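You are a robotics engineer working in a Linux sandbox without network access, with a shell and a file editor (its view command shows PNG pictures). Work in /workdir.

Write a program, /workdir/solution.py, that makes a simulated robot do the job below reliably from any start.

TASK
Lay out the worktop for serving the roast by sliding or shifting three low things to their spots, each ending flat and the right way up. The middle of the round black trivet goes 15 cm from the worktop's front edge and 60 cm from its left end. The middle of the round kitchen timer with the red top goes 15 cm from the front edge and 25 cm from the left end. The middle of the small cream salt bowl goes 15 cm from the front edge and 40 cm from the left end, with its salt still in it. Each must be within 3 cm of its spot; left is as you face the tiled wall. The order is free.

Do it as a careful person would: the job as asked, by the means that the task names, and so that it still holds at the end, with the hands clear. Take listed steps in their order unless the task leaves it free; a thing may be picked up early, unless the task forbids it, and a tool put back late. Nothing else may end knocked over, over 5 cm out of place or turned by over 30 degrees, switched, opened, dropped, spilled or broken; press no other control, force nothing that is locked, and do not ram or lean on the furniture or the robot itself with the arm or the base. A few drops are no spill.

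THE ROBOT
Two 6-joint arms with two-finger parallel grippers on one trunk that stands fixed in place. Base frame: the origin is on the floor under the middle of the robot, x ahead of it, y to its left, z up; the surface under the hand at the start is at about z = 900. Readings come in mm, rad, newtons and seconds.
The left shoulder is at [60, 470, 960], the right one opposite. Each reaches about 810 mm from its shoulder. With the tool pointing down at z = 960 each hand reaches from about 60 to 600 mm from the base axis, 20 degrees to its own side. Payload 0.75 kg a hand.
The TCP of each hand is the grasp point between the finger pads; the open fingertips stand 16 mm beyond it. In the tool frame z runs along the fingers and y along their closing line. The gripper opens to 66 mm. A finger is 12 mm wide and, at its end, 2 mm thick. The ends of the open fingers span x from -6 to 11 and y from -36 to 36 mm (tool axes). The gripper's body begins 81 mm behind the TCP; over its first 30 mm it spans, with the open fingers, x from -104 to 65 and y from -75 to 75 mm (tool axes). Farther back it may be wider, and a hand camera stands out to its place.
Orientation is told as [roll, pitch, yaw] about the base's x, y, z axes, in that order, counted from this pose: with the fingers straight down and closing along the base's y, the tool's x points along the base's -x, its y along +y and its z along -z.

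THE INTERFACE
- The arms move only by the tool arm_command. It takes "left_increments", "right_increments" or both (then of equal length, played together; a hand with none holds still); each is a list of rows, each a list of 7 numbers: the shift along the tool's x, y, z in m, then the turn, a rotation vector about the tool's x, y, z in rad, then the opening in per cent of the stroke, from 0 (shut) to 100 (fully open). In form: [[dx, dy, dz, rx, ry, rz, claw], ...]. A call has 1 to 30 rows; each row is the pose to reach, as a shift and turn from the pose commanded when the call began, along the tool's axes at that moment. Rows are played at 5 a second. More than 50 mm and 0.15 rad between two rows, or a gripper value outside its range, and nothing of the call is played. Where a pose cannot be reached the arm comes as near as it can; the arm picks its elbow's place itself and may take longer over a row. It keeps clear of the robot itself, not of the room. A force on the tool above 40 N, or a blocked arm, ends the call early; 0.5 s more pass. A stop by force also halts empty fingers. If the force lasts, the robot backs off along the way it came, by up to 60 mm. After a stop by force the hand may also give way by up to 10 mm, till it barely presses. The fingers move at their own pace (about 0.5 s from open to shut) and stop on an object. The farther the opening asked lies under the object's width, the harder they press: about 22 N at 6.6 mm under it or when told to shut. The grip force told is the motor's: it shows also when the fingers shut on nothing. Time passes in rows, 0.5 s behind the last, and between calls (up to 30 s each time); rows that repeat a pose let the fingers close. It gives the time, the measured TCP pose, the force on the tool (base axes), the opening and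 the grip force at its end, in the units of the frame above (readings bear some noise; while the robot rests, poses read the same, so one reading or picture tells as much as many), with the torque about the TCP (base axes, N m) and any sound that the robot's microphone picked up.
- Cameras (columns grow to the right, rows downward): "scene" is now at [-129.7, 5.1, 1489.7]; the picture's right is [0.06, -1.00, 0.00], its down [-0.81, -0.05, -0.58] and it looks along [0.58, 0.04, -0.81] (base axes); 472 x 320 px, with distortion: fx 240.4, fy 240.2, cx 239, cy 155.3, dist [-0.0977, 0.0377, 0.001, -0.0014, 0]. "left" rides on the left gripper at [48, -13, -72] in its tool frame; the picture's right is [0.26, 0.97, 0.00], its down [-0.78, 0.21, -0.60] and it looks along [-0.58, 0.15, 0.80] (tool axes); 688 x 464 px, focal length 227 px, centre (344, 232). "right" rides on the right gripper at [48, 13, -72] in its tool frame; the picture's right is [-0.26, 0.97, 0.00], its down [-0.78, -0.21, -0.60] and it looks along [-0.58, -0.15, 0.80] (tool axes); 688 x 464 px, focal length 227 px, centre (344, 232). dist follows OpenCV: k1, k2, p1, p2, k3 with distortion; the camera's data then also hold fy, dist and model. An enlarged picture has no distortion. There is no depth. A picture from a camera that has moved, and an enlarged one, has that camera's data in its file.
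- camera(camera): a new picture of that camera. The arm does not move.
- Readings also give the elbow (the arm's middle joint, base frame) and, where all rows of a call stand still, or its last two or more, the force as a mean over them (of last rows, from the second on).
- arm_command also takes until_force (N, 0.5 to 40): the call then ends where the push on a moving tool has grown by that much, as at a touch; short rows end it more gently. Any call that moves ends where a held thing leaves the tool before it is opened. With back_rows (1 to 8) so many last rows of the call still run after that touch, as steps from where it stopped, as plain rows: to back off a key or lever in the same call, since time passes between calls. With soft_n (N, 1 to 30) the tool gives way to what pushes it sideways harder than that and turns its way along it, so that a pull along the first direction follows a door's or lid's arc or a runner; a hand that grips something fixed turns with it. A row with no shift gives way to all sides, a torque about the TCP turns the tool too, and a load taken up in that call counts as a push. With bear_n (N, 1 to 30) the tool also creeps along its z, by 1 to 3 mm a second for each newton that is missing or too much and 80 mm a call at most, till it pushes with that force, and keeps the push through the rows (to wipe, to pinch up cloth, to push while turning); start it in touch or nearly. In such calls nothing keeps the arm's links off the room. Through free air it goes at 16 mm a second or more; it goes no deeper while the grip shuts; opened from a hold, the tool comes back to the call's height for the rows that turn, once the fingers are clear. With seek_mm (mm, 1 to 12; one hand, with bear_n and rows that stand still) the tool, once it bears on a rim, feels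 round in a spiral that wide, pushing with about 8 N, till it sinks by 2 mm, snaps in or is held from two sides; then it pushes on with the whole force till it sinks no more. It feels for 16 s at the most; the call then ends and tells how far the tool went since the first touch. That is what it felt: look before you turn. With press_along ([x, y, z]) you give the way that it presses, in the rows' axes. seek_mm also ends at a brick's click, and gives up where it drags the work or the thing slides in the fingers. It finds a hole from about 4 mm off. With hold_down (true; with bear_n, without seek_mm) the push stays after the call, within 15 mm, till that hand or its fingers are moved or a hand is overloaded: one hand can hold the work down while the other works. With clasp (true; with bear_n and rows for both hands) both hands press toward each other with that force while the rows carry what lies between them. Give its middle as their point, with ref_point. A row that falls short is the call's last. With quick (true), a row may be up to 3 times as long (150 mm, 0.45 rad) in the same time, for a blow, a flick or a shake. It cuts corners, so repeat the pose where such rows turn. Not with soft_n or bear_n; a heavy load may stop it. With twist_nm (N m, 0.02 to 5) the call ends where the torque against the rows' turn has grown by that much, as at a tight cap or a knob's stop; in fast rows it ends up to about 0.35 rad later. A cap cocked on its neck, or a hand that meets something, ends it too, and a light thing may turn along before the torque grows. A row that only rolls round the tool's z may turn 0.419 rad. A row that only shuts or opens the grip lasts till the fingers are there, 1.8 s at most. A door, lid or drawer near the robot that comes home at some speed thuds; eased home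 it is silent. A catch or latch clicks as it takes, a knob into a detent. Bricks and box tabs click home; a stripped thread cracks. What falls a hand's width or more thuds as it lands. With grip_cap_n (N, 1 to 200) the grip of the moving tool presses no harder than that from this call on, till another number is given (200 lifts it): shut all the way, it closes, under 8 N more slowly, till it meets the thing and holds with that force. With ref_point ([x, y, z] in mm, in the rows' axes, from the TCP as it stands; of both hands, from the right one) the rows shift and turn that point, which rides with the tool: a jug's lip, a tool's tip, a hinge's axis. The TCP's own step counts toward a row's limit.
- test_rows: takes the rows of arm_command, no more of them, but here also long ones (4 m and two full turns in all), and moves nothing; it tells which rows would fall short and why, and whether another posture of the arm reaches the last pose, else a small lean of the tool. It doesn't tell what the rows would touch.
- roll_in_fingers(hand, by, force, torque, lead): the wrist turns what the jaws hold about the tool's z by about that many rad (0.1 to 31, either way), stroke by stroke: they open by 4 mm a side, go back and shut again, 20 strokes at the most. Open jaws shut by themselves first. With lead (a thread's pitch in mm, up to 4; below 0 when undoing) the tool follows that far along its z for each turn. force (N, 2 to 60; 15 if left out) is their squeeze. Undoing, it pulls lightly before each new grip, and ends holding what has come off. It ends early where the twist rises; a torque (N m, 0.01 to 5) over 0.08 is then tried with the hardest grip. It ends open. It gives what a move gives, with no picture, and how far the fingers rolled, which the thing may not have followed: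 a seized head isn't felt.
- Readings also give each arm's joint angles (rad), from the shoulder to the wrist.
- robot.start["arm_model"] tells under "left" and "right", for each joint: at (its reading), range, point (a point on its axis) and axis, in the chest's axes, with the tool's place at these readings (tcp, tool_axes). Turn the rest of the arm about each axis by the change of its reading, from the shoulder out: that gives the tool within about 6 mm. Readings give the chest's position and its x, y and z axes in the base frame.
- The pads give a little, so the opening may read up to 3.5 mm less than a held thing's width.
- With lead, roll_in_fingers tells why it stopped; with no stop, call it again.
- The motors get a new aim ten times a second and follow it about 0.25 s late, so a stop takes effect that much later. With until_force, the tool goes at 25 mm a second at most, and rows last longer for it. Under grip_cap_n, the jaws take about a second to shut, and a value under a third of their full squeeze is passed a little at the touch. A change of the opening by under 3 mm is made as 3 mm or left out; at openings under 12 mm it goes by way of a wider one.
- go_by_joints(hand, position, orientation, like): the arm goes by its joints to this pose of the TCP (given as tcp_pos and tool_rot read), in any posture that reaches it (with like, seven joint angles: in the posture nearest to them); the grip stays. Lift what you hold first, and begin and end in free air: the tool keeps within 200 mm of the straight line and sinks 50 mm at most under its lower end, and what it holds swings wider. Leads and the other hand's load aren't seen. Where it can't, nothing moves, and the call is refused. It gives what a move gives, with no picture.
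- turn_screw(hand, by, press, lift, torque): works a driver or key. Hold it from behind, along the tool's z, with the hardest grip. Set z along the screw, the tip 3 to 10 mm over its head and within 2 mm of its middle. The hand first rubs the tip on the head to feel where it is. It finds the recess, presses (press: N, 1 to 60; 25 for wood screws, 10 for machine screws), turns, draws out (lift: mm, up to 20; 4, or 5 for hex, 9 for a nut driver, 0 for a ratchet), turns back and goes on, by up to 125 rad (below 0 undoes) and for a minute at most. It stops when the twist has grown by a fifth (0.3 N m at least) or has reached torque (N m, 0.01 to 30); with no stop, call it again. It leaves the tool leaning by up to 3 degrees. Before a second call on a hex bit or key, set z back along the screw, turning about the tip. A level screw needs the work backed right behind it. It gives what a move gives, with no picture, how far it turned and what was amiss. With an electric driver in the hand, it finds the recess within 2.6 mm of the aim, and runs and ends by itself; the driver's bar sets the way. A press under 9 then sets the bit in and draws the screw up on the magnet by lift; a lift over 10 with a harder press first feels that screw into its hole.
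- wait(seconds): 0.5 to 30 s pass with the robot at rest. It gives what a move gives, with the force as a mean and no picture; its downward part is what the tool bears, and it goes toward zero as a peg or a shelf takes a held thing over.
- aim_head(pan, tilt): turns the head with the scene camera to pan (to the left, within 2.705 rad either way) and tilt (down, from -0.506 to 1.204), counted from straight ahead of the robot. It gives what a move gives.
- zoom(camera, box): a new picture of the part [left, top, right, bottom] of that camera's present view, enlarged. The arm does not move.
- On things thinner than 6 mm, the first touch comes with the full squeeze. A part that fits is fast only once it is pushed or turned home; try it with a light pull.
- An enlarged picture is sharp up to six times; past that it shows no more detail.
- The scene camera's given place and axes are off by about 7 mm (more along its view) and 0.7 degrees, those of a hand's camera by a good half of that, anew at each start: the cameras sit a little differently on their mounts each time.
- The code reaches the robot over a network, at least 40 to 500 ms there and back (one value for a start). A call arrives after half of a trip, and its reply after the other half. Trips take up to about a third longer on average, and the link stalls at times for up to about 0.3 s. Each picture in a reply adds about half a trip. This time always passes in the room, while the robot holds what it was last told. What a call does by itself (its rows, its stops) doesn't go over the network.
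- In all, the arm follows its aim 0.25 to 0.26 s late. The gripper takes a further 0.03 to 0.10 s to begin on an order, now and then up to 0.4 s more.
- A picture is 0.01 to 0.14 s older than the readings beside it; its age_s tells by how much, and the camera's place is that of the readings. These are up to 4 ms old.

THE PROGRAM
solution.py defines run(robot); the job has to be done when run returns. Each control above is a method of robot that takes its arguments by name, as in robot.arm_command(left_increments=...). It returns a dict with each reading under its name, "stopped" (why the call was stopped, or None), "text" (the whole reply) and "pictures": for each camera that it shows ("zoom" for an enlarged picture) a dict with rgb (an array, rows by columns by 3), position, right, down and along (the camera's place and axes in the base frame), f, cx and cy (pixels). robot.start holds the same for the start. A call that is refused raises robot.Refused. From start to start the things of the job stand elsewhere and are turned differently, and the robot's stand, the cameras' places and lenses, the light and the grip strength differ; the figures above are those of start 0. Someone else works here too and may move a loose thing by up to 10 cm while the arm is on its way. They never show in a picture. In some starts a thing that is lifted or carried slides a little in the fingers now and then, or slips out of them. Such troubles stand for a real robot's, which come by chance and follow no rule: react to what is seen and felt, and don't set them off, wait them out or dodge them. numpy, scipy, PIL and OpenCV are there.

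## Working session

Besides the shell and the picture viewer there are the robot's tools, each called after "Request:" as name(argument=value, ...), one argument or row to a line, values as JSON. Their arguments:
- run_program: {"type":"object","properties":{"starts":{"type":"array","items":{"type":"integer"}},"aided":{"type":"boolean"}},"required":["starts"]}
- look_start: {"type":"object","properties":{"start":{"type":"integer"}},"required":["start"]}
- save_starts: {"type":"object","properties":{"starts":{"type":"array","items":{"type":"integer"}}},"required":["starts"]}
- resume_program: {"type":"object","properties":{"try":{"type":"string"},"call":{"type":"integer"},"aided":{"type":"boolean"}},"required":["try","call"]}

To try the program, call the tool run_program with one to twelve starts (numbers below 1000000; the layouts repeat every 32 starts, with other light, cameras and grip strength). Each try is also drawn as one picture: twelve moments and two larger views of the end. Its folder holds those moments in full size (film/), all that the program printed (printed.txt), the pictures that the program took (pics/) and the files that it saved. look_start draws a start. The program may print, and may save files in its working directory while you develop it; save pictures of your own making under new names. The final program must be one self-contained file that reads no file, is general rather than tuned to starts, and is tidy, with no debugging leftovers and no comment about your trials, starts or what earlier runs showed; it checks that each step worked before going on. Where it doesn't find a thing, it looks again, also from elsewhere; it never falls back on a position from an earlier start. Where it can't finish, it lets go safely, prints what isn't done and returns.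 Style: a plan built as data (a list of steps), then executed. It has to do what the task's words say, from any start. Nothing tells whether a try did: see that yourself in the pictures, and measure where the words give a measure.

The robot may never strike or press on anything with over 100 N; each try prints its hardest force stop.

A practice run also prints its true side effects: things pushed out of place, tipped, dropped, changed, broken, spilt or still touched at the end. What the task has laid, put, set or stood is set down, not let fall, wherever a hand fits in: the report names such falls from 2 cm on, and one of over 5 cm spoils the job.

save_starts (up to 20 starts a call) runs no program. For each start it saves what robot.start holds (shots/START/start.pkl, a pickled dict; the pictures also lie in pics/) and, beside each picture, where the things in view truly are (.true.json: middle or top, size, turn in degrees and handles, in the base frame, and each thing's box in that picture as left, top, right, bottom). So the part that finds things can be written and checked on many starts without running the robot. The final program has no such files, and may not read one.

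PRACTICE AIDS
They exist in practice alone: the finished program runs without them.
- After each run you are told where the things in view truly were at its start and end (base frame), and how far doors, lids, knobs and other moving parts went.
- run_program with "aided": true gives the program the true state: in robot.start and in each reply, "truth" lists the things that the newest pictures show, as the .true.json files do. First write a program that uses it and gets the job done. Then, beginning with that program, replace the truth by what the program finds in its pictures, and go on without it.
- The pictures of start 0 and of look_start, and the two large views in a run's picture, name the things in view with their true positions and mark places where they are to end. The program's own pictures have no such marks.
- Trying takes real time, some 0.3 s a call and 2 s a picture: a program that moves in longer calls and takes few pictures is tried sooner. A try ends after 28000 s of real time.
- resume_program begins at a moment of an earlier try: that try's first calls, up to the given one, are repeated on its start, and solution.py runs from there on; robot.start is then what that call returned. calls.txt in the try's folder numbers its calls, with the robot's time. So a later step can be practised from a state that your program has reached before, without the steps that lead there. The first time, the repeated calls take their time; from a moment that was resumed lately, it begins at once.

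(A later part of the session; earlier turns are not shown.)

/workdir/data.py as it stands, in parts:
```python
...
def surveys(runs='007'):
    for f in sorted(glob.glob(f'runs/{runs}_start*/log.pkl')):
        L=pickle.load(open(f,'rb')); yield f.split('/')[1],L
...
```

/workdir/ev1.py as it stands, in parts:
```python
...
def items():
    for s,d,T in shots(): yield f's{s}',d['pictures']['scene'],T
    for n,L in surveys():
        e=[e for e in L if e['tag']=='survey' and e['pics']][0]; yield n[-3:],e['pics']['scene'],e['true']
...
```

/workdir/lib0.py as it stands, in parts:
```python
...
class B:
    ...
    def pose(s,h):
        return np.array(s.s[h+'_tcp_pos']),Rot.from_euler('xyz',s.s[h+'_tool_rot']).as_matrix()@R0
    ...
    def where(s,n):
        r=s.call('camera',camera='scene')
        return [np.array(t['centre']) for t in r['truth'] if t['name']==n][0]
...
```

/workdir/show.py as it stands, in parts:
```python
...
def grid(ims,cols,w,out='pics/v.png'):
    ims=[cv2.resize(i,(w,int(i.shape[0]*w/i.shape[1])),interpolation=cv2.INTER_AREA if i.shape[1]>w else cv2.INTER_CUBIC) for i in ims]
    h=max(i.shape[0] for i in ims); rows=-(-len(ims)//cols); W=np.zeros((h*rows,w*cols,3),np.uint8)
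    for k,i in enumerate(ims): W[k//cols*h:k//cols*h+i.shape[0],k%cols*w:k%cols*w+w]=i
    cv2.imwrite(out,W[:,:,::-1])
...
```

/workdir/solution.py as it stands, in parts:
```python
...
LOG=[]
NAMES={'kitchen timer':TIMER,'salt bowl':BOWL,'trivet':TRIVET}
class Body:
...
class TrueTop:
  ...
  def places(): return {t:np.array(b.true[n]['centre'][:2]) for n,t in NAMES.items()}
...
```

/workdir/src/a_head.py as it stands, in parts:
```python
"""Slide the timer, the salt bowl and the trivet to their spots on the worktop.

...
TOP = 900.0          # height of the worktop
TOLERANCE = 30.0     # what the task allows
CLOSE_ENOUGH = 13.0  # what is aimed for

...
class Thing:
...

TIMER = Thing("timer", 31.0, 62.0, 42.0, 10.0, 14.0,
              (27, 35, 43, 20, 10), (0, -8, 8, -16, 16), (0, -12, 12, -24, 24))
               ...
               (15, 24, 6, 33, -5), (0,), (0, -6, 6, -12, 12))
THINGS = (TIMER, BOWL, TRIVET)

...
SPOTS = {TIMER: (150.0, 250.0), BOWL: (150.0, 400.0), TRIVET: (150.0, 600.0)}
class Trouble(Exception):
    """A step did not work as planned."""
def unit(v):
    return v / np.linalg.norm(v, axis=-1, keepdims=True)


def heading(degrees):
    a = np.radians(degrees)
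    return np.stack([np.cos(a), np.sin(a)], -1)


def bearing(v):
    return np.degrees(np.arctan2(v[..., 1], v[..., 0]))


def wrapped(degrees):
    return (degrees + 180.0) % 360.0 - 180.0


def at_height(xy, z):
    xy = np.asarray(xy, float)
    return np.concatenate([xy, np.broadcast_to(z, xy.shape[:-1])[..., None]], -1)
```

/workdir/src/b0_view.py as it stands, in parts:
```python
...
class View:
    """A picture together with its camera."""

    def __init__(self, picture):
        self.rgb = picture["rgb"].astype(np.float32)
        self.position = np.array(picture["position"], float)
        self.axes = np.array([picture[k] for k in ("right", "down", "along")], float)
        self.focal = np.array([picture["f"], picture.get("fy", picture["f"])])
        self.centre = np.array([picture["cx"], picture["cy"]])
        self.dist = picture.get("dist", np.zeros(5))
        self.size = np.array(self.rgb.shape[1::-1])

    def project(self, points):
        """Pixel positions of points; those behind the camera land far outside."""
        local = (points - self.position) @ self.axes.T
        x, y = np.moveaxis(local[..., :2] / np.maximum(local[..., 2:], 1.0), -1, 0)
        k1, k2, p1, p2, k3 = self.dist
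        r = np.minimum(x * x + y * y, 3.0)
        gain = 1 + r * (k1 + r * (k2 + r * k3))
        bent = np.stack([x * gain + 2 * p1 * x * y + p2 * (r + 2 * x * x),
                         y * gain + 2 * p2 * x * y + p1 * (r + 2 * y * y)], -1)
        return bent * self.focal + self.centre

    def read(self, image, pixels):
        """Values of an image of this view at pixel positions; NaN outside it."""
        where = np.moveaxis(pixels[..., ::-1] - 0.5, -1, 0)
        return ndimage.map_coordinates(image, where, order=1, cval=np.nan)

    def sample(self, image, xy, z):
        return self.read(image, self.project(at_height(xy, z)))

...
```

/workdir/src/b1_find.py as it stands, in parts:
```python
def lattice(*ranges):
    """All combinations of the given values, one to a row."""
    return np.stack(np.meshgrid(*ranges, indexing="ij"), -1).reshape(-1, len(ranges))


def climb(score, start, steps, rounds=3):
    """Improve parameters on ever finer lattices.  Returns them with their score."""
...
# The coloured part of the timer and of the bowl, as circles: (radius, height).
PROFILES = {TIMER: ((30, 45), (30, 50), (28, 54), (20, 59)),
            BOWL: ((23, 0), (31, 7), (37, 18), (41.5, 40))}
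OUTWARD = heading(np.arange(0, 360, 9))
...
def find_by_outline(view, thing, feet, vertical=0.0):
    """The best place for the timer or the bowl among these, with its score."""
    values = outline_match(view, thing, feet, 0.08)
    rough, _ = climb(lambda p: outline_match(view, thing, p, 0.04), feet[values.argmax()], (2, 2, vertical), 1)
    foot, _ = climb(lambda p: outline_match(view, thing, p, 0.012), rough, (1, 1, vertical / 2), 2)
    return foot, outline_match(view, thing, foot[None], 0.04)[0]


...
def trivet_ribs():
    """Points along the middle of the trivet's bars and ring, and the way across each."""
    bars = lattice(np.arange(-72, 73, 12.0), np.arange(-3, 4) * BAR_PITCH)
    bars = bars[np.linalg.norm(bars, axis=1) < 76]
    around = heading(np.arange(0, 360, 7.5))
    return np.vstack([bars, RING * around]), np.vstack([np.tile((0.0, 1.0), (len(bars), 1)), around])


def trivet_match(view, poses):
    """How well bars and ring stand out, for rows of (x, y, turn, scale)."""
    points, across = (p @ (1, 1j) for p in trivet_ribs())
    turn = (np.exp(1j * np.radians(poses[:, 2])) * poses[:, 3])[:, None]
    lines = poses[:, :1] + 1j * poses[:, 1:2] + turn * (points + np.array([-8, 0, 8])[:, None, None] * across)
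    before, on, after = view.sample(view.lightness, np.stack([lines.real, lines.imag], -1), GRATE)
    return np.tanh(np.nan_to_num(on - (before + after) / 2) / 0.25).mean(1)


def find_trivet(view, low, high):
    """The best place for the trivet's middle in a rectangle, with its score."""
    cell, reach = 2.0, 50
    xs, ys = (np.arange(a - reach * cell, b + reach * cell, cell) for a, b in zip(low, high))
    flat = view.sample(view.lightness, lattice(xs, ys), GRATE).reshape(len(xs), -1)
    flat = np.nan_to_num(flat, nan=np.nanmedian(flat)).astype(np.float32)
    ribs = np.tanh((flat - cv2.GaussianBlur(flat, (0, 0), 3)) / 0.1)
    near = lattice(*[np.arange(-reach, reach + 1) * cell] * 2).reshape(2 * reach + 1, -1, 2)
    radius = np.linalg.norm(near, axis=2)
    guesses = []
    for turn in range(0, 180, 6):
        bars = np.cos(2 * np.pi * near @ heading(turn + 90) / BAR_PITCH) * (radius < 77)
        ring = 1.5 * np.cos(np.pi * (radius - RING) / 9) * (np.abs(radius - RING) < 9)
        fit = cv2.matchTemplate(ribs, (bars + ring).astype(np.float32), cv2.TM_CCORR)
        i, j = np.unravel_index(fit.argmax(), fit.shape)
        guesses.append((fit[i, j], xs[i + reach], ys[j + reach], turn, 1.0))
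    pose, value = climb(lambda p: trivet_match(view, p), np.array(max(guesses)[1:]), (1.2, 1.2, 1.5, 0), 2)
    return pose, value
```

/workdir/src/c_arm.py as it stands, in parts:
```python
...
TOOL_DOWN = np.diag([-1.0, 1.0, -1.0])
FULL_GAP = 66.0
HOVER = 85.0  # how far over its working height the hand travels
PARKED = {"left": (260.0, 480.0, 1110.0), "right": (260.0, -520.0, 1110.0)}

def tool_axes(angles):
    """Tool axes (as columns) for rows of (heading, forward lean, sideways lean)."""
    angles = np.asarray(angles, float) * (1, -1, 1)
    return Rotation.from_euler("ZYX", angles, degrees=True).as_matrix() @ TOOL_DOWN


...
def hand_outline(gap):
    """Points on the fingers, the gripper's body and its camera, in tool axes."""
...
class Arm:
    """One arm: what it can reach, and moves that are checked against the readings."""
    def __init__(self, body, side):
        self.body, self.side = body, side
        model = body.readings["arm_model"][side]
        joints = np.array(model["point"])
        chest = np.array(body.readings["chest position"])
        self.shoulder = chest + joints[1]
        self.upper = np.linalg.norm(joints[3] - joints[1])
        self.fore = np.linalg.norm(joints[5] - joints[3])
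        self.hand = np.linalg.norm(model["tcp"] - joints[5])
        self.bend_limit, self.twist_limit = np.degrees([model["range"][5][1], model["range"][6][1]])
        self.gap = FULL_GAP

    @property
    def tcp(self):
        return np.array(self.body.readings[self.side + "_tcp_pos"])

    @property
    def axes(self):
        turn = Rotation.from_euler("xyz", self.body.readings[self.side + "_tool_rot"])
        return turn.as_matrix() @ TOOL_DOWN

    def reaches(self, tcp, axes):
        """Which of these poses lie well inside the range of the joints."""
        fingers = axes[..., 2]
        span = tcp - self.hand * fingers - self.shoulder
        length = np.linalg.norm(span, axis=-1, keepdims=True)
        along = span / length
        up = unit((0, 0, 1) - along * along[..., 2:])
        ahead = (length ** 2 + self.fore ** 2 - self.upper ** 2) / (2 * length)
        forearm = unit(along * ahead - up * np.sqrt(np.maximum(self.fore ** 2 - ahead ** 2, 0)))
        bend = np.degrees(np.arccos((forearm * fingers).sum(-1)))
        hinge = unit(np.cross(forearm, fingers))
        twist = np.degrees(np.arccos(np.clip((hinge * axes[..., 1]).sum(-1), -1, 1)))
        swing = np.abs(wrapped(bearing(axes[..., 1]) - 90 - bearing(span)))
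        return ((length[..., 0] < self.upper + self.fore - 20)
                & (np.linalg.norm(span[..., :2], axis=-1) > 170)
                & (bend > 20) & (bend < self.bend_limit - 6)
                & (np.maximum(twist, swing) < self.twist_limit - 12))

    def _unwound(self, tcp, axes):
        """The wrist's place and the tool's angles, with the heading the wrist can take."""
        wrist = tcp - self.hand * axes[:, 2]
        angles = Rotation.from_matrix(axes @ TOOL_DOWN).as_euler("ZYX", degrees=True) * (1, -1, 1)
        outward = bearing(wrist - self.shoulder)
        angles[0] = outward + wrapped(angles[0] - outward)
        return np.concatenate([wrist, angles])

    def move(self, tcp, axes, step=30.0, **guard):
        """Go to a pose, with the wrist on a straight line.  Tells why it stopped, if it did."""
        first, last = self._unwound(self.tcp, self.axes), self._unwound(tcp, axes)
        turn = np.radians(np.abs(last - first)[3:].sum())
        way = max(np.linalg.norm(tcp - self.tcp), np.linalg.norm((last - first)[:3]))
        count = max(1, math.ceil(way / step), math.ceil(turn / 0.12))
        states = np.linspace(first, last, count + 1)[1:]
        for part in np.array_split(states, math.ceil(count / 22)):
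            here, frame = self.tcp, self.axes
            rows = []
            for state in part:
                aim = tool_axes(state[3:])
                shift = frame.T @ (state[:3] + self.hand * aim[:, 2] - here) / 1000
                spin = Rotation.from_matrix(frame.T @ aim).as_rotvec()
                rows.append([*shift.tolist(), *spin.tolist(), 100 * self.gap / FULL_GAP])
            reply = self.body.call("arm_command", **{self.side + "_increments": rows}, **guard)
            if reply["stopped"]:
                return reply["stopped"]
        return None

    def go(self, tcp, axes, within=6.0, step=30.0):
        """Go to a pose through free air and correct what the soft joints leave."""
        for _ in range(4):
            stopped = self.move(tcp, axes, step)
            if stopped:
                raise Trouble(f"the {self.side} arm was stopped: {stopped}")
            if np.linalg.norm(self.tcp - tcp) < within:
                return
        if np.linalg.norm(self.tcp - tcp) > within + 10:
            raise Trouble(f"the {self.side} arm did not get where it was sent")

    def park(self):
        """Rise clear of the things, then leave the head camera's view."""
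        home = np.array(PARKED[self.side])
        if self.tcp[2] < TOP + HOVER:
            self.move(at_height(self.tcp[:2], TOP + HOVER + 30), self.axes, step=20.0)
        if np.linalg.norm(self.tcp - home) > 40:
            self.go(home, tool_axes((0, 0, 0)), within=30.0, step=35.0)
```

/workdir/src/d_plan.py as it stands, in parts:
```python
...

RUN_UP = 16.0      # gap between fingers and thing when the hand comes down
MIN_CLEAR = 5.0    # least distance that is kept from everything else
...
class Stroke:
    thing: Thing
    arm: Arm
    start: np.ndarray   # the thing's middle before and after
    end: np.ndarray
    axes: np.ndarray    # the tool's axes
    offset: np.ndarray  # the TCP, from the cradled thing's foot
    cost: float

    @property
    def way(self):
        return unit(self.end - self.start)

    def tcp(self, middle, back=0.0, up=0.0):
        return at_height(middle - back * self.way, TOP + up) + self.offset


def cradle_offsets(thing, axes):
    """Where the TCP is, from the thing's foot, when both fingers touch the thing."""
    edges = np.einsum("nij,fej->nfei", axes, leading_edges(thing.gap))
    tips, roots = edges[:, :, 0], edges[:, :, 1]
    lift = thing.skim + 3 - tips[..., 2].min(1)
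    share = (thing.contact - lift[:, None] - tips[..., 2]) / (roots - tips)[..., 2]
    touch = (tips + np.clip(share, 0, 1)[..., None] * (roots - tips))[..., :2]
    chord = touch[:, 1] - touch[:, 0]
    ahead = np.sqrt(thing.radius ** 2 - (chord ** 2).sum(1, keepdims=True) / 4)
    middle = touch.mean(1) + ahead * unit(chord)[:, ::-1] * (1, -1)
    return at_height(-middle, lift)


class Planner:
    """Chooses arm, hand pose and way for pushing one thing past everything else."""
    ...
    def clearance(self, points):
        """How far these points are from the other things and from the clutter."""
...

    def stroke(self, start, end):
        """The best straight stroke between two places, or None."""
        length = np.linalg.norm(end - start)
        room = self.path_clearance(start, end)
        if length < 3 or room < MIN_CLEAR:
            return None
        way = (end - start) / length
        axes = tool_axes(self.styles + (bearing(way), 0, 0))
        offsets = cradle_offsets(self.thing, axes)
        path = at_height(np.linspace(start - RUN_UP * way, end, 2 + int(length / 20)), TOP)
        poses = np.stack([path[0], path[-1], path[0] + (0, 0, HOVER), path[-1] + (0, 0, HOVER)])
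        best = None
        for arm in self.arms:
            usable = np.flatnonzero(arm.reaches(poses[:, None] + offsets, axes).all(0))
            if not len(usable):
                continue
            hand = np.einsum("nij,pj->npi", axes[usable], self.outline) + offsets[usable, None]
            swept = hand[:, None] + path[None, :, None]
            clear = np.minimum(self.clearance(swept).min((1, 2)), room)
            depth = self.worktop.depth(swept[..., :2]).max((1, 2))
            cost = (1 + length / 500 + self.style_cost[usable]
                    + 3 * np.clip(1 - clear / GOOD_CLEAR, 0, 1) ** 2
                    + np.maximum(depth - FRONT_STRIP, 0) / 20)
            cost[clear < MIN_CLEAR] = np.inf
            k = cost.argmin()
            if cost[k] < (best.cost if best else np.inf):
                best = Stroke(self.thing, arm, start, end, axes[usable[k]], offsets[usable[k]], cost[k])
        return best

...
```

View /workdir/pics/v.png

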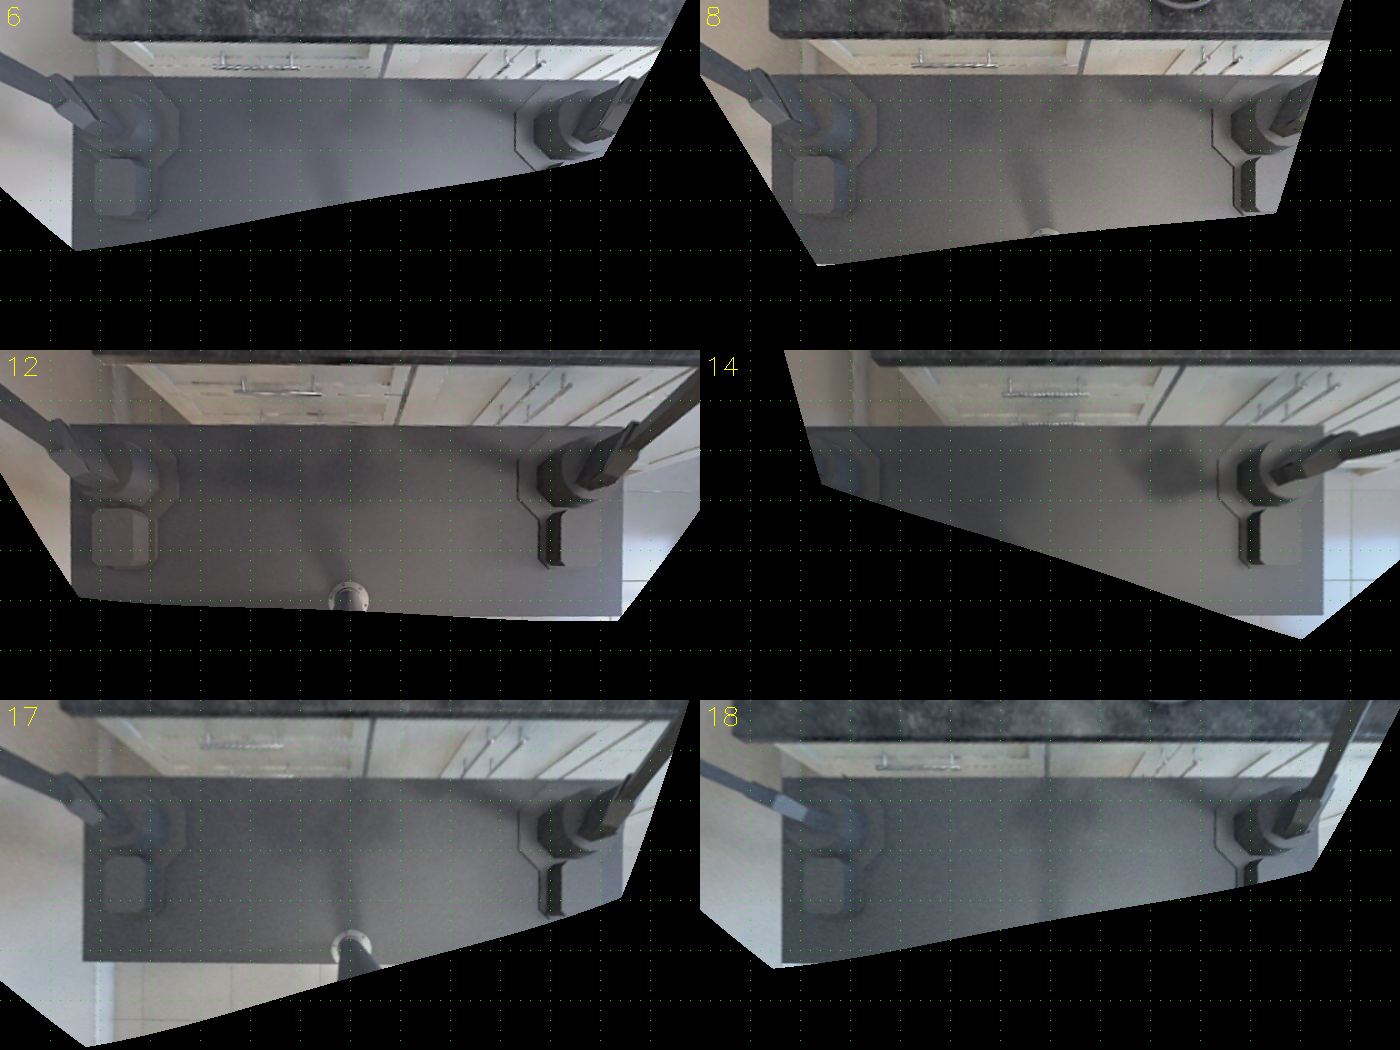

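```bash
cd /workdir; python3 - <<'E'
import re
s=open('src/a_head.py').read()
a=s.index('TIMER = Thing'); b=s.index('THINGS = ')
s=s[:a]+'''TIMER = Thing("timer", 31.0, 62.0, 42.0, 12.0, 16.0,
              (27, 35, 20, 43, 10), (0, -8, 8, -16, 16), (0, -12, 12, -24, 24))
BOWL = Thing("salt bowl", 41.5, 41.0, 46.0, 11.0, 39.0,
             (12, 20, 3, 30, 40), (0, -8, 8, -16, 16), (0, -12, 12, -24, 24))
TRIVET = Thing("trivet", 90.0, 18.0, 66.0, 6.0, 14.0,
               (15, 24, 6, 33, -5), (0,), (0, -6, 6, -12, 12))
'''+s[b:]
s=s.replace("CLOSE_ENOUGH = 13.0","CLOSE_ENOUGH = 15.0")
open('src/a_head.py','w').write(s)

s=open('src/b0_view.py').read()
s=s.replace('''    """A picture together with its camera."""

    def __init__(self, picture):
        self.rgb = picture["rgb"].astype(np.float32)
        self.position = np.array(picture["position"], float)
        self.axes = np.array([picture[k] for k in ("right", "down", "along")], float)
''','''    """A picture with its camera.  mount: the camera's shift and turn from where it is told."""

    def __init__(self, picture, mount=(0.0,) * 6):
        self.picture = picture
        self.rgb = picture["rgb"].astype(np.float32)
        self.position, self.axes = self.pose(mount)
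''').replace('''    def project(self''','''    def pose(self, mount):
        told = np.array([self.picture[k] for k in ("right", "down", "along")], float)
        turn = Rotation.from_rotvec(mount[3:], degrees=True).as_matrix()
        return self.picture["position"] + mount[:3] @ told, turn @ told

    def project(self''')
open('src/b0_view.py','w').write(s)

s=open('src/b1_find.py').read()
s=s.replace("((30, 45), (30, 50), (28, 54), (20, 59))","((30, 48), (30, 53), (28, 57), (20, 62))")
s=s.replace('''    pose, value = climb(lambda p: trivet_match(view, p), np.array(max(guesses)[1:]), (1.2, 1.2, 1.5, 0), 2)
    return pose, value
''','''    pose, value = climb(lambda p: trivet_match(view, p), np.array(max(guesses)[1:]), (1.2, 1.2, 1.5), 2)
    return pose[:2], value


def find(view, thing, candidates):
    """The best place for a thing among these places on the worktop, with its score."""
    if thing is TRIVET:
        return find_trivet(view, candidates.min(0), candidates.max(0))
    foot, value = find_by_outline(view, thing, at_height(candidates, TOP))
    return foot[:2], value


def around(place, reach):
    return place + lattice(*[np.arange(-reach, reach + 1, 4.0)] * 2)
''').replace("turn, 1.0))","turn))").replace("(x, y, turn, scale)","(x, y, turn)").replace("(np.exp(1j * np.radians(poses[:, 2])) * poses[:, 3])[:, None]","np.exp(1j * np.radians(poses[:, 2:]))").replace("around = heading(np.arange(0, 360, 7.5))","ring = heading(np.arange(0, 360, 7.5))").replace("RING * around","RING * ring").replace("(len(bars), 1)), around]","(len(bars), 1)), ring]")
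open('src/b1_find.py','w').write(s)

s=open('src/c_arm.py').read()
a=s.index('    def reaches(')
s=s[:a]+'''    @property
    def wrist(self):
        return self.tcp - self.hand * self.axes[:, 2]

    def elbow(self, wrist):
        """Where the elbow is when the wrist is at these points."""
        span = wrist - self.shoulder
        length = np.linalg.norm(span, axis=-1, keepdims=True)
        along = span / length
        up = unit((0, 0, 1) - along * along[..., 2:])
        ahead = (length ** 2 + self.upper ** 2 - self.fore ** 2) / (2 * length)
        return self.shoulder + along * ahead + up * np.sqrt(np.maximum(self.upper ** 2 - ahead ** 2, 0))

    def reaches(self, tcp, axes):
        """Which of these poses lie well inside the range of the joints."""
        fingers = axes[..., 2]
        wrist = tcp - self.hand * fingers
        span, forearm = wrist - self.shoulder, unit(wrist - self.elbow(wrist))
        bend = np.degrees(np.arccos((forearm * fingers).sum(-1)))
        hinge = unit(np.cross(forearm, fingers))
        twist = np.degrees(np.arccos(np.clip((hinge * axes[..., 1]).sum(-1), -1, 1)))
        swing = np.abs(wrapped(bearing(axes[..., 1]) - 90 - bearing(span)))
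        return ((np.linalg.norm(span, axis=-1) < self.upper + self.fore - 20)
                & (np.linalg.norm(span[..., :2], axis=-1) > 170)
                & (bend > 20) & (bend < self.bend_limit - 6)
                & (np.maximum(twist, swing) < self.twist_limit - 12))

    def hides(self, view, points):
        """The share of these points that this arm may cover in a picture."""
        mask = np.zeros(view.rgb.shape[:2], np.uint8)
        outline = hand_outline(self.gap)
        for part in (outline[:, 2] > -70, (outline[:, 2] < -55) & (outline[:, 0] > -50), outline[:, 2] < -80):
            pixels = view.project(self.tcp + outline[part] @ self.axes.T)
            cv2.fillConvexPoly(mask, cv2.convexHull(pixels.astype(np.int32)), 1)
        for a, b in itertools.pairwise((self.shoulder, self.elbow(self.wrist), self.wrist)):
            pixels = view.project(np.vstack([a + 40 * CUBE, b + 40 * CUBE]))
            cv2.fillConvexPoly(mask, cv2.convexHull(pixels.astype(np.int32)), 1)
        return float(np.nan_to_num(view.read(mask.astype(float), view.project(points)), nan=1.0).mean())

    def _state(self, tcp, axes):
        """The wrist's place and the tool's angles, with the heading that the wrist can take."""
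        wrist = tcp - self.hand * axes[:, 2]
        angles = Rotation.from_matrix(axes @ TOOL_DOWN).as_euler("ZYX", degrees=True) * (1, -1, 1)
        outward = bearing(wrist - self.shoulder)
        angles[0] = outward + wrapped(angles[0] - outward)
        return np.concatenate([wrist, angles])

    def _joints(self, wrist):
        """Angles of waist, shoulder and elbow that put the wrist here, with their axes and pivots."""
        elbow = self.elbow(wrist)
        outward = at_height(unit((wrist - self.shoulder)[:2]), 0.0)
        hinge = np.cross((0, 0, 1), outward)
        upper, fore = (math.atan2(link @ outward, link[2]) for link in (elbow - self.shoulder, wrist - elbow))
        angles = np.degrees([math.atan2(outward[1], outward[0]), upper, fore - upper])
        return angles, np.array([(0, 0, 1), hinge, hinge]), np.array([self.shoulder, self.shoulder, elbow])

    def _play(self, states):
        """One call through these states.  Joints that turn back get their slack added."""
        here, frame = self.tcp, self.axes
        before = self._joints(self.wrist)[0]
        after, hinges, pivots = self._joints(states[-1, :3])
        last_bit = (after - self._joints(states[-2, :3])[0]) * len(states) if len(states) > 1 else after - before
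        way = np.sign(last_bit) * (np.abs(last_bit) > 0.1)
        extra = np.where(way, way * SLACK / 2 - self.lead, 0)
        rows = []
        for k, state in enumerate(states):
            aim = tool_axes(state[3:])
            tcp = state[:3] + self.hand * aim[:, 2]
            lead = np.radians(extra) * (1 if len(states) < 6 else (k + 1) / len(states))
            shift = frame.T @ (tcp + lead @ np.cross(hinges, tcp - pivots) - here) / 1000
            spin = Rotation.from_matrix(frame.T @ Rotation.from_rotvec(lead @ hinges).as_matrix() @ aim)
            rows.append([*shift.tolist(), *spin.as_rotvec().tolist(), 100 * self.gap / FULL_GAP])
        reply = self.body.call("arm_command", **{self.side + "_increments": rows})
        if reply["stopped"]:
            self.lead = np.zeros(3)
            raise Trouble(f"the {self.side} arm was stopped: {reply['stopped']}")
        now = self._joints(self.wrist)[0]
        self.lead = np.clip(self.lead + extra + after - now, -SLACK / 2, SLACK / 2)

    def move(self, tcp, axes, step=6.0):
        """Head for a pose, with the wrist on a straight line, in rows of this length."""
        first, last = self._state(self.tcp, self.axes), self._state(tcp, axes)
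        turn = np.radians(np.abs(last - first)[3:].sum())
        way = max(np.linalg.norm(tcp - self.tcp), np.linalg.norm((last - first)[:3]))
        count = max(1, math.ceil(way / step), math.ceil(turn / 0.1))
        if count < 6:
            count = max(count, math.ceil(way / 10), math.ceil(turn / 0.04))
        states = np.linspace(first, last, count + 1)[1:]
        for part in np.array_split(states, math.ceil(count / 26)):
            self._play(part)

    def go(self, tcp, axes, within, step=28.0):
        """Go to a pose through free air, and correct what the soft joints leave."""
        for _ in range(4):
            self.move(tcp, axes, step)
            if np.linalg.norm(self.tcp - tcp) < within:
                return
        if np.linalg.norm(self.tcp - tcp) > within + 8:
            raise Trouble(f"the {self.side} arm did not get where it was sent")

    def park(self):
        """Rise clear of the things, then leave the head camera's view."""
        home = np.array(PARKED[self.side])
        if self.tcp[2] < TOP + HOVER + 10:
            self.go(at_height(self.tcp[:2], TOP + HOVER + 25), self.axes, within=15.0, step=15.0)
        if np.linalg.norm(self.tcp - home) > 40:
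            self.go(home, tool_axes((0, 0, 0)), within=30.0)


'''
s=s.replace("        self.gap = FULL_GAP\n","        self.gap = FULL_GAP\n        self.lead = np.zeros(3)  # how far each joint's aim is ahead of it, within its slack\n")
s=s.replace('''PARKED = ''','''SLACK = np.array([0.7, 1.9, 1.1])  # friction: how far the aim turns back before waist, shoulder, elbow do
CUBE = lattice(*[(-1.0, 1.0)] * 3)
PARKED = ''')
open('src/c_arm.py','w').write(s)

s=open('src/d_plan.py').read()
s=s.replace("RUN_UP = 16.0      # gap","RUN_UP = 12.0      # gap")
s=s.replace("    cost: float\n","    back: float         # how far short of that the hand comes down\n    cost: float\n")
s=s.replace("thing.skim + 3 - ","thing.skim - ")
a=s.index("        path = at_height(np.linspace(start - RUN_UP"); b=s.index("            clear = np.minimum(self.clearance(swept)")
s=s[:a]+'''        hands = np.einsum("nij,pj->npi", axes, self.outline) + offsets[:, None]
        backs = self.run_ups(hands, way)
        shares = np.linspace(0, 1, 3 + int(length / 20))
        paths = at_height(start + (shares * (length + backs[:, None]) - backs[:, None])[..., None] * way, TOP)
        ends = (paths[:, [0, -1]] + offsets[:, None]).swapaxes(0, 1)
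        best = None
        for arm in self.arms:
            usable = np.flatnonzero(arm.reaches(np.concatenate([ends, ends + (0, 0, HOVER)]), axes).all(0))
            if not len(usable):
                continue
            swept = hands[usable, None] + paths[usable, :, None]
'''+s[b:]
s=s.replace('''            k = cost.argmin()
            if cost[k] < (best.cost if best else np.inf):
                best = Stroke(self.thing, arm, start, end, axes[usable[k]], offsets[usable[k]], cost[k])
''','''            if cost.min() < (best.cost if best else np.inf):
                k = usable[cost.argmin()]
                best = Stroke(self.thing, arm, start, end, axes[k], offsets[k], backs[k], cost.min())
''')
s=s.replace('''    def stroke(self''','''    def run_ups(self, hands, way):
        """How far each hand has to stand back to come down clear of the thing."""
        ahead, aside = hands[..., :2] @ way, hands[..., :2] @ (-way[1], way[0])
        reach = (self.thing.radius + RUN_UP) ** 2 - aside ** 2
        low = (hands[..., 2] < self.thing.height + 10) & (reach > 0)
        return np.where(low, ahead + np.sqrt(np.abs(reach)), RUN_UP).max(1)

    def stroke(self''')
open('src/d_plan.py','w').write(s)
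E
cat > src/b2_top.py <<'E'
# ---------------------------------------------------------------- the worktop

SLAB = 32.0  # thickness of the worktop


def find_edge(view, z, anchors, along, inward, span, slants):
    """Points on the best straight border that has dark behind it; None if there is none.

    The border is sought on the plane at height z, through each anchor and at each slant.
    """
    def contrast(points, near, deep):
        outside = view.sample(view.lightness, points - near * inward, z)
        inside = [view.sample(view.lightness, points + d * inward, z) for d in deep]
        return np.nan_to_num(outside - np.max(inside, 0))

    lines = anchors[:, None, None] + heading(bearing(along) + slants)[:, None] * span[:, None]
    support = np.tanh(contrast(lines, 5, (5, 15, 30)).clip(0) / 0.25).mean(2)
    line = lines[np.unravel_index(support.argmax(), support.shape)]
    shifts = np.arange(-7, 7.1, 0.25)
    steps = contrast(line[:, None] + shifts[:, None] * inward, 2, (2,))
    sharp = steps.max(1) > max(0.06, 0.4 * np.percentile(steps.max(1), 70))
    if support.max() < 0.5 or sharp.mean() < 0.4:
        return None
    return (line + shifts[steps.argmax(1), None] * inward)[sharp]


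def fit_line(points, along):
    line = cv2.fitLine(points.astype(np.float32), cv2.DIST_WELSCH, 1.5, 0.01, 0.001).ravel().astype(float)
    return line[2:], line[:2] * np.sign(line[:2] @ along)


class Worktop:
    """The worktop's front left corner and axes, and what else stands on it."""

    CELL = 4.0
    SIZE = np.array([480.0, 1280.0])  # the part that is looked at: depth and length

    def __init__(self, corner, leftward):
        self.corner = corner
        self.axes = np.array([(leftward[1], -leftward[0]), -leftward])  # inward, rightward
        self.cells = self.place(lattice(*[np.arange(0, n, self.CELL) for n in self.SIZE]))
        self.shape = tuple((self.SIZE / self.CELL).astype(int))
        self.distance = np.full(self.shape, np.inf)

    @classmethod
    def measure(cls, view):
        """The worktop as its edges show in this picture, or None."""
        ahead, left = np.eye(2)
        edge = find_edge(view, TOP - SLAB, lattice(np.arange(170, 420, 3.0), [0.0]), left, ahead,
                         np.arange(-450, 300, 8.0), np.arange(-8, 8.1, 0.4))
        if edge is None:
            return None
        front, leftward = fit_line(edge, left)
        inward = np.array([leftward[1], -leftward[0]])
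        anchors = front + 130 * inward + np.arange(150, 850, 3.0)[:, None] * leftward
        edge = find_edge(view, TOP, anchors, inward, -leftward,
                         np.arange(-115, 130, 4.0), np.arange(-2, 2.1, 0.5))
        if edge is None:
            return None
        return cls(front + np.median((edge - front) @ leftward) * leftward, leftward)

    def place(self, measures):
        """The point at (distance from the front edge, distance from the left end)."""
        return self.corner + np.asarray(measures) @ self.axes

    def measures(self, xy):
        return (xy - self.corner) @ self.axes.T

    def depth(self, xy):
        return self.measures(xy)[..., 0]

    def inside(self, xy):
        return self.measures(xy).min(-1)

    def search_area(self):
        return self.place(lattice(np.arange(15, 340, 6.0), np.arange(20, 1150, 6.0)))

    def see_clutter(self, view, places):
        """Note all that is brighter or more colourful than the worktop, bar the three things."""
        colour = np.ptp(view.rgb, axis=2) / (view.rgb.mean(2) + 30)
        light, tint = (view.sample(image, self.cells, TOP + 15).reshape(self.shape)
                       for image in (view.lightness, colour))
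        known = np.zeros(view.rgb.shape[:2], np.uint8)
        for thing, xy in places.items():
            rim = xy + (thing.radius + 6) * OUTWARD
            pixels = view.project(np.vstack([at_height(rim, TOP), at_height(rim, TOP + thing.height)]))
            cv2.fillConvexPoly(known, cv2.convexHull(pixels.astype(np.int32)), 1)
        odd = (light > np.nanmedian(light) + 0.75) | (tint > np.nanmedian(tint) + 0.2)
        odd &= view.sample(known.astype(float), self.cells, TOP + 15).reshape(self.shape) == 0
        odd &= (self.measures(self.cells) > (170, 10)).all(1).reshape(self.shape)
        blobs, count = ndimage.label(ndimage.binary_opening(odd, np.ones((5, 5))))
        clutter = np.zeros(self.shape, np.uint8)
        for k in range(1, count + 1):
            cv2.fillConvexPoly(clutter, cv2.convexHull(np.argwhere(blobs == k)[:, ::-1].astype(np.int32)), 1)
        clutter[-1] = 1
        self.distance = self.CELL * ndimage.distance_transform_edt(clutter == 0)

    def clutter_distance(self, xy):
        cell = np.clip(np.rint(self.measures(xy) / self.CELL), 0, np.array(self.shape) - 1).astype(int)
        return self.distance[cell[..., 0], cell[..., 1]]


E
cat > src/b3_cal.py <<'E'
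def calibrate_mount(views):
    return np.zeros(6)


E
cat > src/e_job.py <<'E'
# -------------------------------------------------------------------- the job

SURE = 0.7  # score from which a thing counts as found, upright, in a free search
DESCENT = (HOVER, 62.0, 48.0, 36.0, 24.0, 12.0, 0.0)
PACE = 16.0  # length of one step of a push


class Body:
    """The robot, with its latest readings."""

    def __init__(self, robot):
        self.robot = robot
        self.readings = dict(robot.start)
        self.mount = np.zeros(6)

    def call(self, control, **arguments):
        try:
            reply = getattr(self.robot, control)(**arguments)
        except self.robot.Refused as refusal:
            raise Trouble(f"{control} was refused: {refusal}") from refusal
        self.readings.update(reply)
        return reply

    def view(self, camera="scene"):
        picture = self.call("camera", camera=camera)["pictures"][camera]
        return View(picture, self.mount) if camera == "scene" else View(picture)

    def aim(self, pan, tilt):
        self.call("aim_head", pan=float(pan), tilt=float(tilt))


class Push:
    """One stroke, carried out under the eyes of the head's and the hand's camera."""

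    def __init__(self, job, stroke):
        self.job, self.stroke = job, stroke
        self.arm, self.thing = stroke.arm, stroke.thing
        self.shift = np.zeros(2)  # the thing's place by the arm, less its place by the head camera

    def cradle(self):
        """The place of a thing that touches both fingers, by the arm's readings."""
        return (self.arm.tcp - self.stroke.offset)[:2]

    def seen_by_head(self, view, thing, expected, reach):
        """The thing's place near the expected one; None while the arm covers it."""
        covered = self.arm.hides(view, at_height(expected + 0.9 * thing.radius * OUTWARD, TOP + thing.height))
        place, value = find(view, thing, around(expected, reach))
        if value > 0.55 and np.linalg.norm(place - expected) < reach + 4:
            return place
        if covered < 0.25:
            raise Trouble(f"the {thing.name} is not where it should be")
        return None

    def seen_by_hand(self, expected, reach):
        """The place of the timer or the bowl before the fingers, by the arm's readings."""
        feet = at_height(expected, TOP) + lattice(*[np.arange(-reach, reach + 1, 5.0)] * 2, (-10, -5, 0, 5, 10))
        foot, value = find_by_outline(self.job.body.view(self.arm.side), self.thing, feet, vertical=2.0)
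        if value < 0.35 or np.linalg.norm(foot[:2] - expected) > reach + 4:
            raise Trouble(f"the {self.thing.name} is not before the fingers")
        return foot[:2]

    def watch(self, expected, reach):
        """Make sure that nothing else has moved, and tell where the head sees the thing."""
        view = self.job.body.view()
        for other, place in self.job.places.items():
            if other is not self.thing:
                self.seen_by_head(view, other, place, 8)
        return self.seen_by_head(view, self.thing, expected, reach)

    def come_down(self):
        stroke = self.stroke
        self.arm.gap = self.thing.gap
        self.arm.go(stroke.tcp(stroke.start, stroke.back, HOVER), stroke.axes, within=8.0)
        for up in DESCENT:
            if up < HOVER:
                self.arm.go(stroke.tcp(stroke.start + self.shift, stroke.back, up), stroke.axes, 5.0, step=6.0)
            self.watch(stroke.start, 8)
            if self.thing in PROFILES:
                self.shift = self.seen_by_hand(stroke.start + self.shift, 25 if up == HOVER else 10) - stroke.start

    def step(self, xy):
        """Move the cradle to this place, and keep the fingertips at their height."""
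        target = self.stroke.tcp(xy)
        for _ in range(4):
            self.arm.move(target, self.stroke.axes)
            if abs(self.arm.tcp[2] - target[2]) < 4:
                return
        self.arm.move(self.arm.tcp + (0, 0, 25), self.stroke.axes)
        raise Trouble("the fingers do not keep their height")

    def drive(self):
        stroke, way = self.stroke, self.stroke.way
        aside = np.array([-way[1], way[0]])
        for _ in range(10 + int(np.linalg.norm(stroke.end - stroke.start) / 10)):
            rest = stroke.end + self.shift - self.cradle()
            if rest @ way < 2:
                return
            gap = (stroke.start + self.shift - self.cradle()) @ way
            ahead = min(PACE if gap < 0 else PACE / 2, rest @ way)
            sideways = np.clip(rest @ aside / (rest @ way), -0.25, 0.25)
            self.step(self.cradle() + ahead * (way + sideways * aside))
            gap = (stroke.start + self.shift - self.cradle()) @ way
            if gap > -4:
                continue
            seen = self.watch(self.cradle() - self.shift, 20)
            if seen is None and self.thing in PROFILES:
                self.seen_by_hand(self.cradle(), 15)
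            elif seen is not None and (seen - stroke.start) @ way > 4:
                self.shift = self.cradle() - seen
        raise Trouble(f"the {self.thing.name} does not get to the end of its stroke")

    def run(self):
        self.come_down()
        try:
            self.drive()
        finally:
            clear = self.arm.tcp - at_height((self.stroke.back + 4) * self.stroke.way, -5.0)
            self.arm.move(clear, self.stroke.axes)


class Job:
    """The steps that a plan is made of."""

    def __init__(self, robot):
        self.body = Body(robot)
        self.arms = [Arm(self.body, side) for side in ("left", "right")]
        self.worktop = None
        self.places = {}

    def clear_hands(self):
        for arm in self.arms:
            arm.park()

    def calibrate(self):
        views = []
        for pan in (0.65, -0.65):
            self.body.aim(pan, 1.18)
            views.append(self.body.view())
        self.body.mount = calibrate_mount(views)

    def measure_worktop(self):
        for pan in (0.2, 0.45, 0.0):
            self.body.aim(pan, 0.9)
            self.worktop = Worktop.measure(self.body.view())
            if self.worktop:
                return
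        raise Trouble("the worktop's edges were not found")

    def aim_at_work(self, turn=0.0):
        middle = self.worktop.place((150, 560))
        self.body.aim(math.atan2(middle[1], middle[0] + 130) + turn, 0.88)

    def survey(self):
        """Find the three things afresh, with the hands out of the way."""
        self.clear_hands()
        self.places = {}
        for turn in (0.0, -0.3, 0.3):
            self.aim_at_work(turn)
            view = self.body.view()
            for thing in set(THINGS) - set(self.places):
                place, value = find(view, thing, self.worktop.search_area())
                if value > SURE:
                    self.places[thing] = place
            if turn == 0.0:
                self.worktop.see_clutter(view, self.places)
            if len(self.places) == len(THINGS):
                break

    def miss(self, thing):
        if thing not in self.places:
            return math.inf
        return np.linalg.norm(self.places[thing] - self.worktop.place(SPOTS[thing]))

    def slide(self, thing):
        for _ in range(6):
            if self.miss(thing) < CLOSE_ENOUGH:
                return
            if thing not in self.places:
                raise Trouble(f"the {thing.name} was not found")
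            route = Planner(self.arms, self.worktop, self.places, thing).route(self.worktop.place(SPOTS[thing]))
            if not route:
                raise Trouble(f"there is no free way for the {thing.name}")
            try:
                Push(self, route[0]).run()
            except Trouble as trouble:
                print(f"Looking again: {trouble}.")
            self.survey()


def run(robot):
    job = Job(robot)
    job.clear_hands(); job.calibrate(); job.measure_worktop(); job.survey()
    for _ in range(2):
        for thing in THINGS:
            try:
                job.slide(thing)
            except Trouble as trouble:
                print(trouble)
    print([round(job.miss(t)) for t in THINGS if t in job.places])
E
cat > src/x_log.py <<'E'


# ---- development logging
import pickle, sys
LOG=[]; NOTES=[]; TRUE={}
_run=run; _call=Body.call
def call(self,control,**k):
    r=_call(self,control,**k)
    for t in r.get('truth',[]): TRUE[t['name']]=t
    f=sys._getframe(1); st=[]
    while f: st.append(f.f_code.co_name); f=f.f_back
    tag=[n for n in st if n in('park','come_down','drive','run','calibrate','measure_worktop','survey','check')][0]
    LOG.append(dict(name=control,tag=tag,args=k,pics=r.get('pictures',{}),mount=self.mount,read={a:b for a,b in self.readings.items() if a not in('pictures','truth','arm_model')},true=dict(TRUE)))
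    return r
Body.call=call
def spy(cls,name,fn):
    old=getattr(cls,name) if cls else globals()[name]
    def new(*a,**k):
        i=len(LOG); r=None
        try:
            r=old(*a,**k); return r
        finally: NOTES.append((name,i,len(LOG),fn(r,*a,**k)))
    setattr(cls,name,new) if cls else globals().__setitem__(name,new)
spy(None,'find',lambda r,v,t,c:(t.name,len(c),r))
spy(None,'find_by_outline',lambda r,v,t,f,vertical=0:(t.name,vertical,r))
spy(Arm,'hides',lambda r,*a:r)
spy(Arm,'move',lambda r,s,tcp,axes,step=6:(s.side,tcp,s.tcp,step))
spy(Push,'run',lambda r,s:dict(thing=s.thing.name,side=s.arm.side,start=s.stroke.start,end=s.stroke.end,cost=s.stroke.cost,back=s.stroke.back,offset=s.stroke.offset,shift=s.shift,ang=s.arm._state(s.stroke.tcp(s.stroke.start),s.stroke.axes)[3:]))
spy(Job,'survey',lambda r,s:dict(places={t.name:p for t,p in s.places.items()},corner=s.worktop.corner,axes=s.worktop.axes,dist=s.worktop.distance.astype(np.float16)))
def run(robot):
    try: _run(robot)
    finally: pickle.dump((LOG,NOTES),open('log.pkl','wb'))
E
cat > build.sh <<'E'
cd /workdir; cat src/a_head.py src/b0_view.py src/b1_find.py src/b2_top.py src/b3_cal.py src/c_arm.py src/d_plan.py src/e_job.py > core.py
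if [ "$1" = final ]; then cp core.py solution.py; else cat core.py src/x_log.py > solution.py; fi
python3 -c "import solution"
E
sh build.sh; cat > ev2.py <<'E'
from core import *; from data import *; from show import *
np.set_printoptions(suppress=True,linewidth=200,precision=0)
NM={'timer':('kitchen timer',TIMER),'salt bowl':('salt bowl',BOWL),'trivet':('trivet',TRIVET)}
ims=[]
for n,L in surveys():
    out=n[-3:]
    for e in L:
        k=e['tag'].split(' ',1)
        if k[0] in('hover','low','end') and k[1]!='trivet' and e['pics'] and 'scene' not in e['pics']:
            tn,t=NM[k[1]]; v=View(list(e['pics'].values())[0]); c=np.array(e['true'][tn]['centre'][:2])
            feet=at_height(c,TOP)+lattice(*[np.arange(-25,26,5.)]*2,(-10,-5,0,5,10))
            f,val=find_by_outline(v,t,feet,2.); out+=f" {k[0][0]}{k[1][0]}{(f-at_height(c,TOP)).round().astype(int).tolist()}{val:.2f}".replace(', ',',')
            im=v.rgb.astype(np.uint8); px=v.project(f+np.vstack([at_height(r*OUTWARD,float(z)) for r,z in PROFILES[t]])); cv2.polylines(im,[cv2.convexHull(px.astype(np.int32))],True,(0,255,0),1)
            ims.append((val,lab(im[100:400,170:520],f'{n[-3:]} {val:.2f}')))
    print(out[:230])
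ims.sort(key=lambda a:a[0]); grid([i for _,i in ims[:8]],4,350)
E
python3 ev2.py
```

```text
rt1 ht[3,-5,2]0.94 lt[8,8,-2]0.94 et[7,6,0]0.95 hs[1,-6,1]0.72 ls[21,22,-17]0.61 es[3,-5,1]0.70
t10 ht[9,9,10]0.98 lt[18,3,10]0.79 et[13,5,8]0.65 hs[-2,10,6]0.73 ls[10,10,-2]0.58 es[-1,-3,-12]0.89 hs[-4,9,11]0.78 ls[6,15,1]0.65 es[5,23,-3]0.67
t12 ht[-1,10,-7]0.79 lt[3,13,-7]0.89 et[1,22,-11]0.91 hs[0,-4,6]1.00 ls[-3,10,7]0.43 hs[-2,-3,8]0.95 ls[18,22,-2]0.63 es[-2,0,9]0.67 hs[-5,1,-6]0.81 ls[1,3,-7]0.67 es[13,-3,-12]0.67
t17 ht[0,3,4]1.00 lt[0,5,-1]0.99 et[1,3,0]0.89 hs[2,4,2]0.79 ls[3,3,2]0.90 es[5,14,-3]0.76
rt2 ht[0,-10,8]0.98 lt[-1,-9,6]0.81 et[7,4,0]0.56 hs[-8,-3,2]0.90 ls[3,9,-6]0.69 es[-3,15,-4]0.63 hs[2,-21,0]0.64 ls[-1,-19,3]0.69 es[-2,-15,5]0.65 hs[-6,-6,1]0.88 ls[2,31,-17]0.53 es[-7,7,-1]0.68
rt3 ht[2,0,1]0.88 lt[0,-1,2]0.92 et[0,-1,2]0.90 hs[2,-6,6]1.00 ls[4,-35,3]0.50 hs[3,-8,5]1.00 ls[2,0,4]0.61 hs[6,-10,-4]0.71 ls[14,16,-5]0.49 es[24,12,4]0.63
rt5 ht[-3,-5,-2]1.00 lt[0,-3,0]0.75 et[6,5,-2]0.92 hs[-3,-7,3]0.80 ls[6,5,-3]0.71 es[-1,3,-2]0.62 hs[2,-7,3]0.80 ls[3,6,-5]0.64 es[1,-5,2]0.60 hs[0,-1,-1]0.81 ls[23,-14,-10]0.58 es[30,-17,-9]0.49
rt8 ht[4,-1,5]1.00 lt[5,3,0]0.99 et[4,1,1]0.92 hs[4,4,7]1.00 ls[12,20,6]0.61 es[14,20,3]0.60
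```

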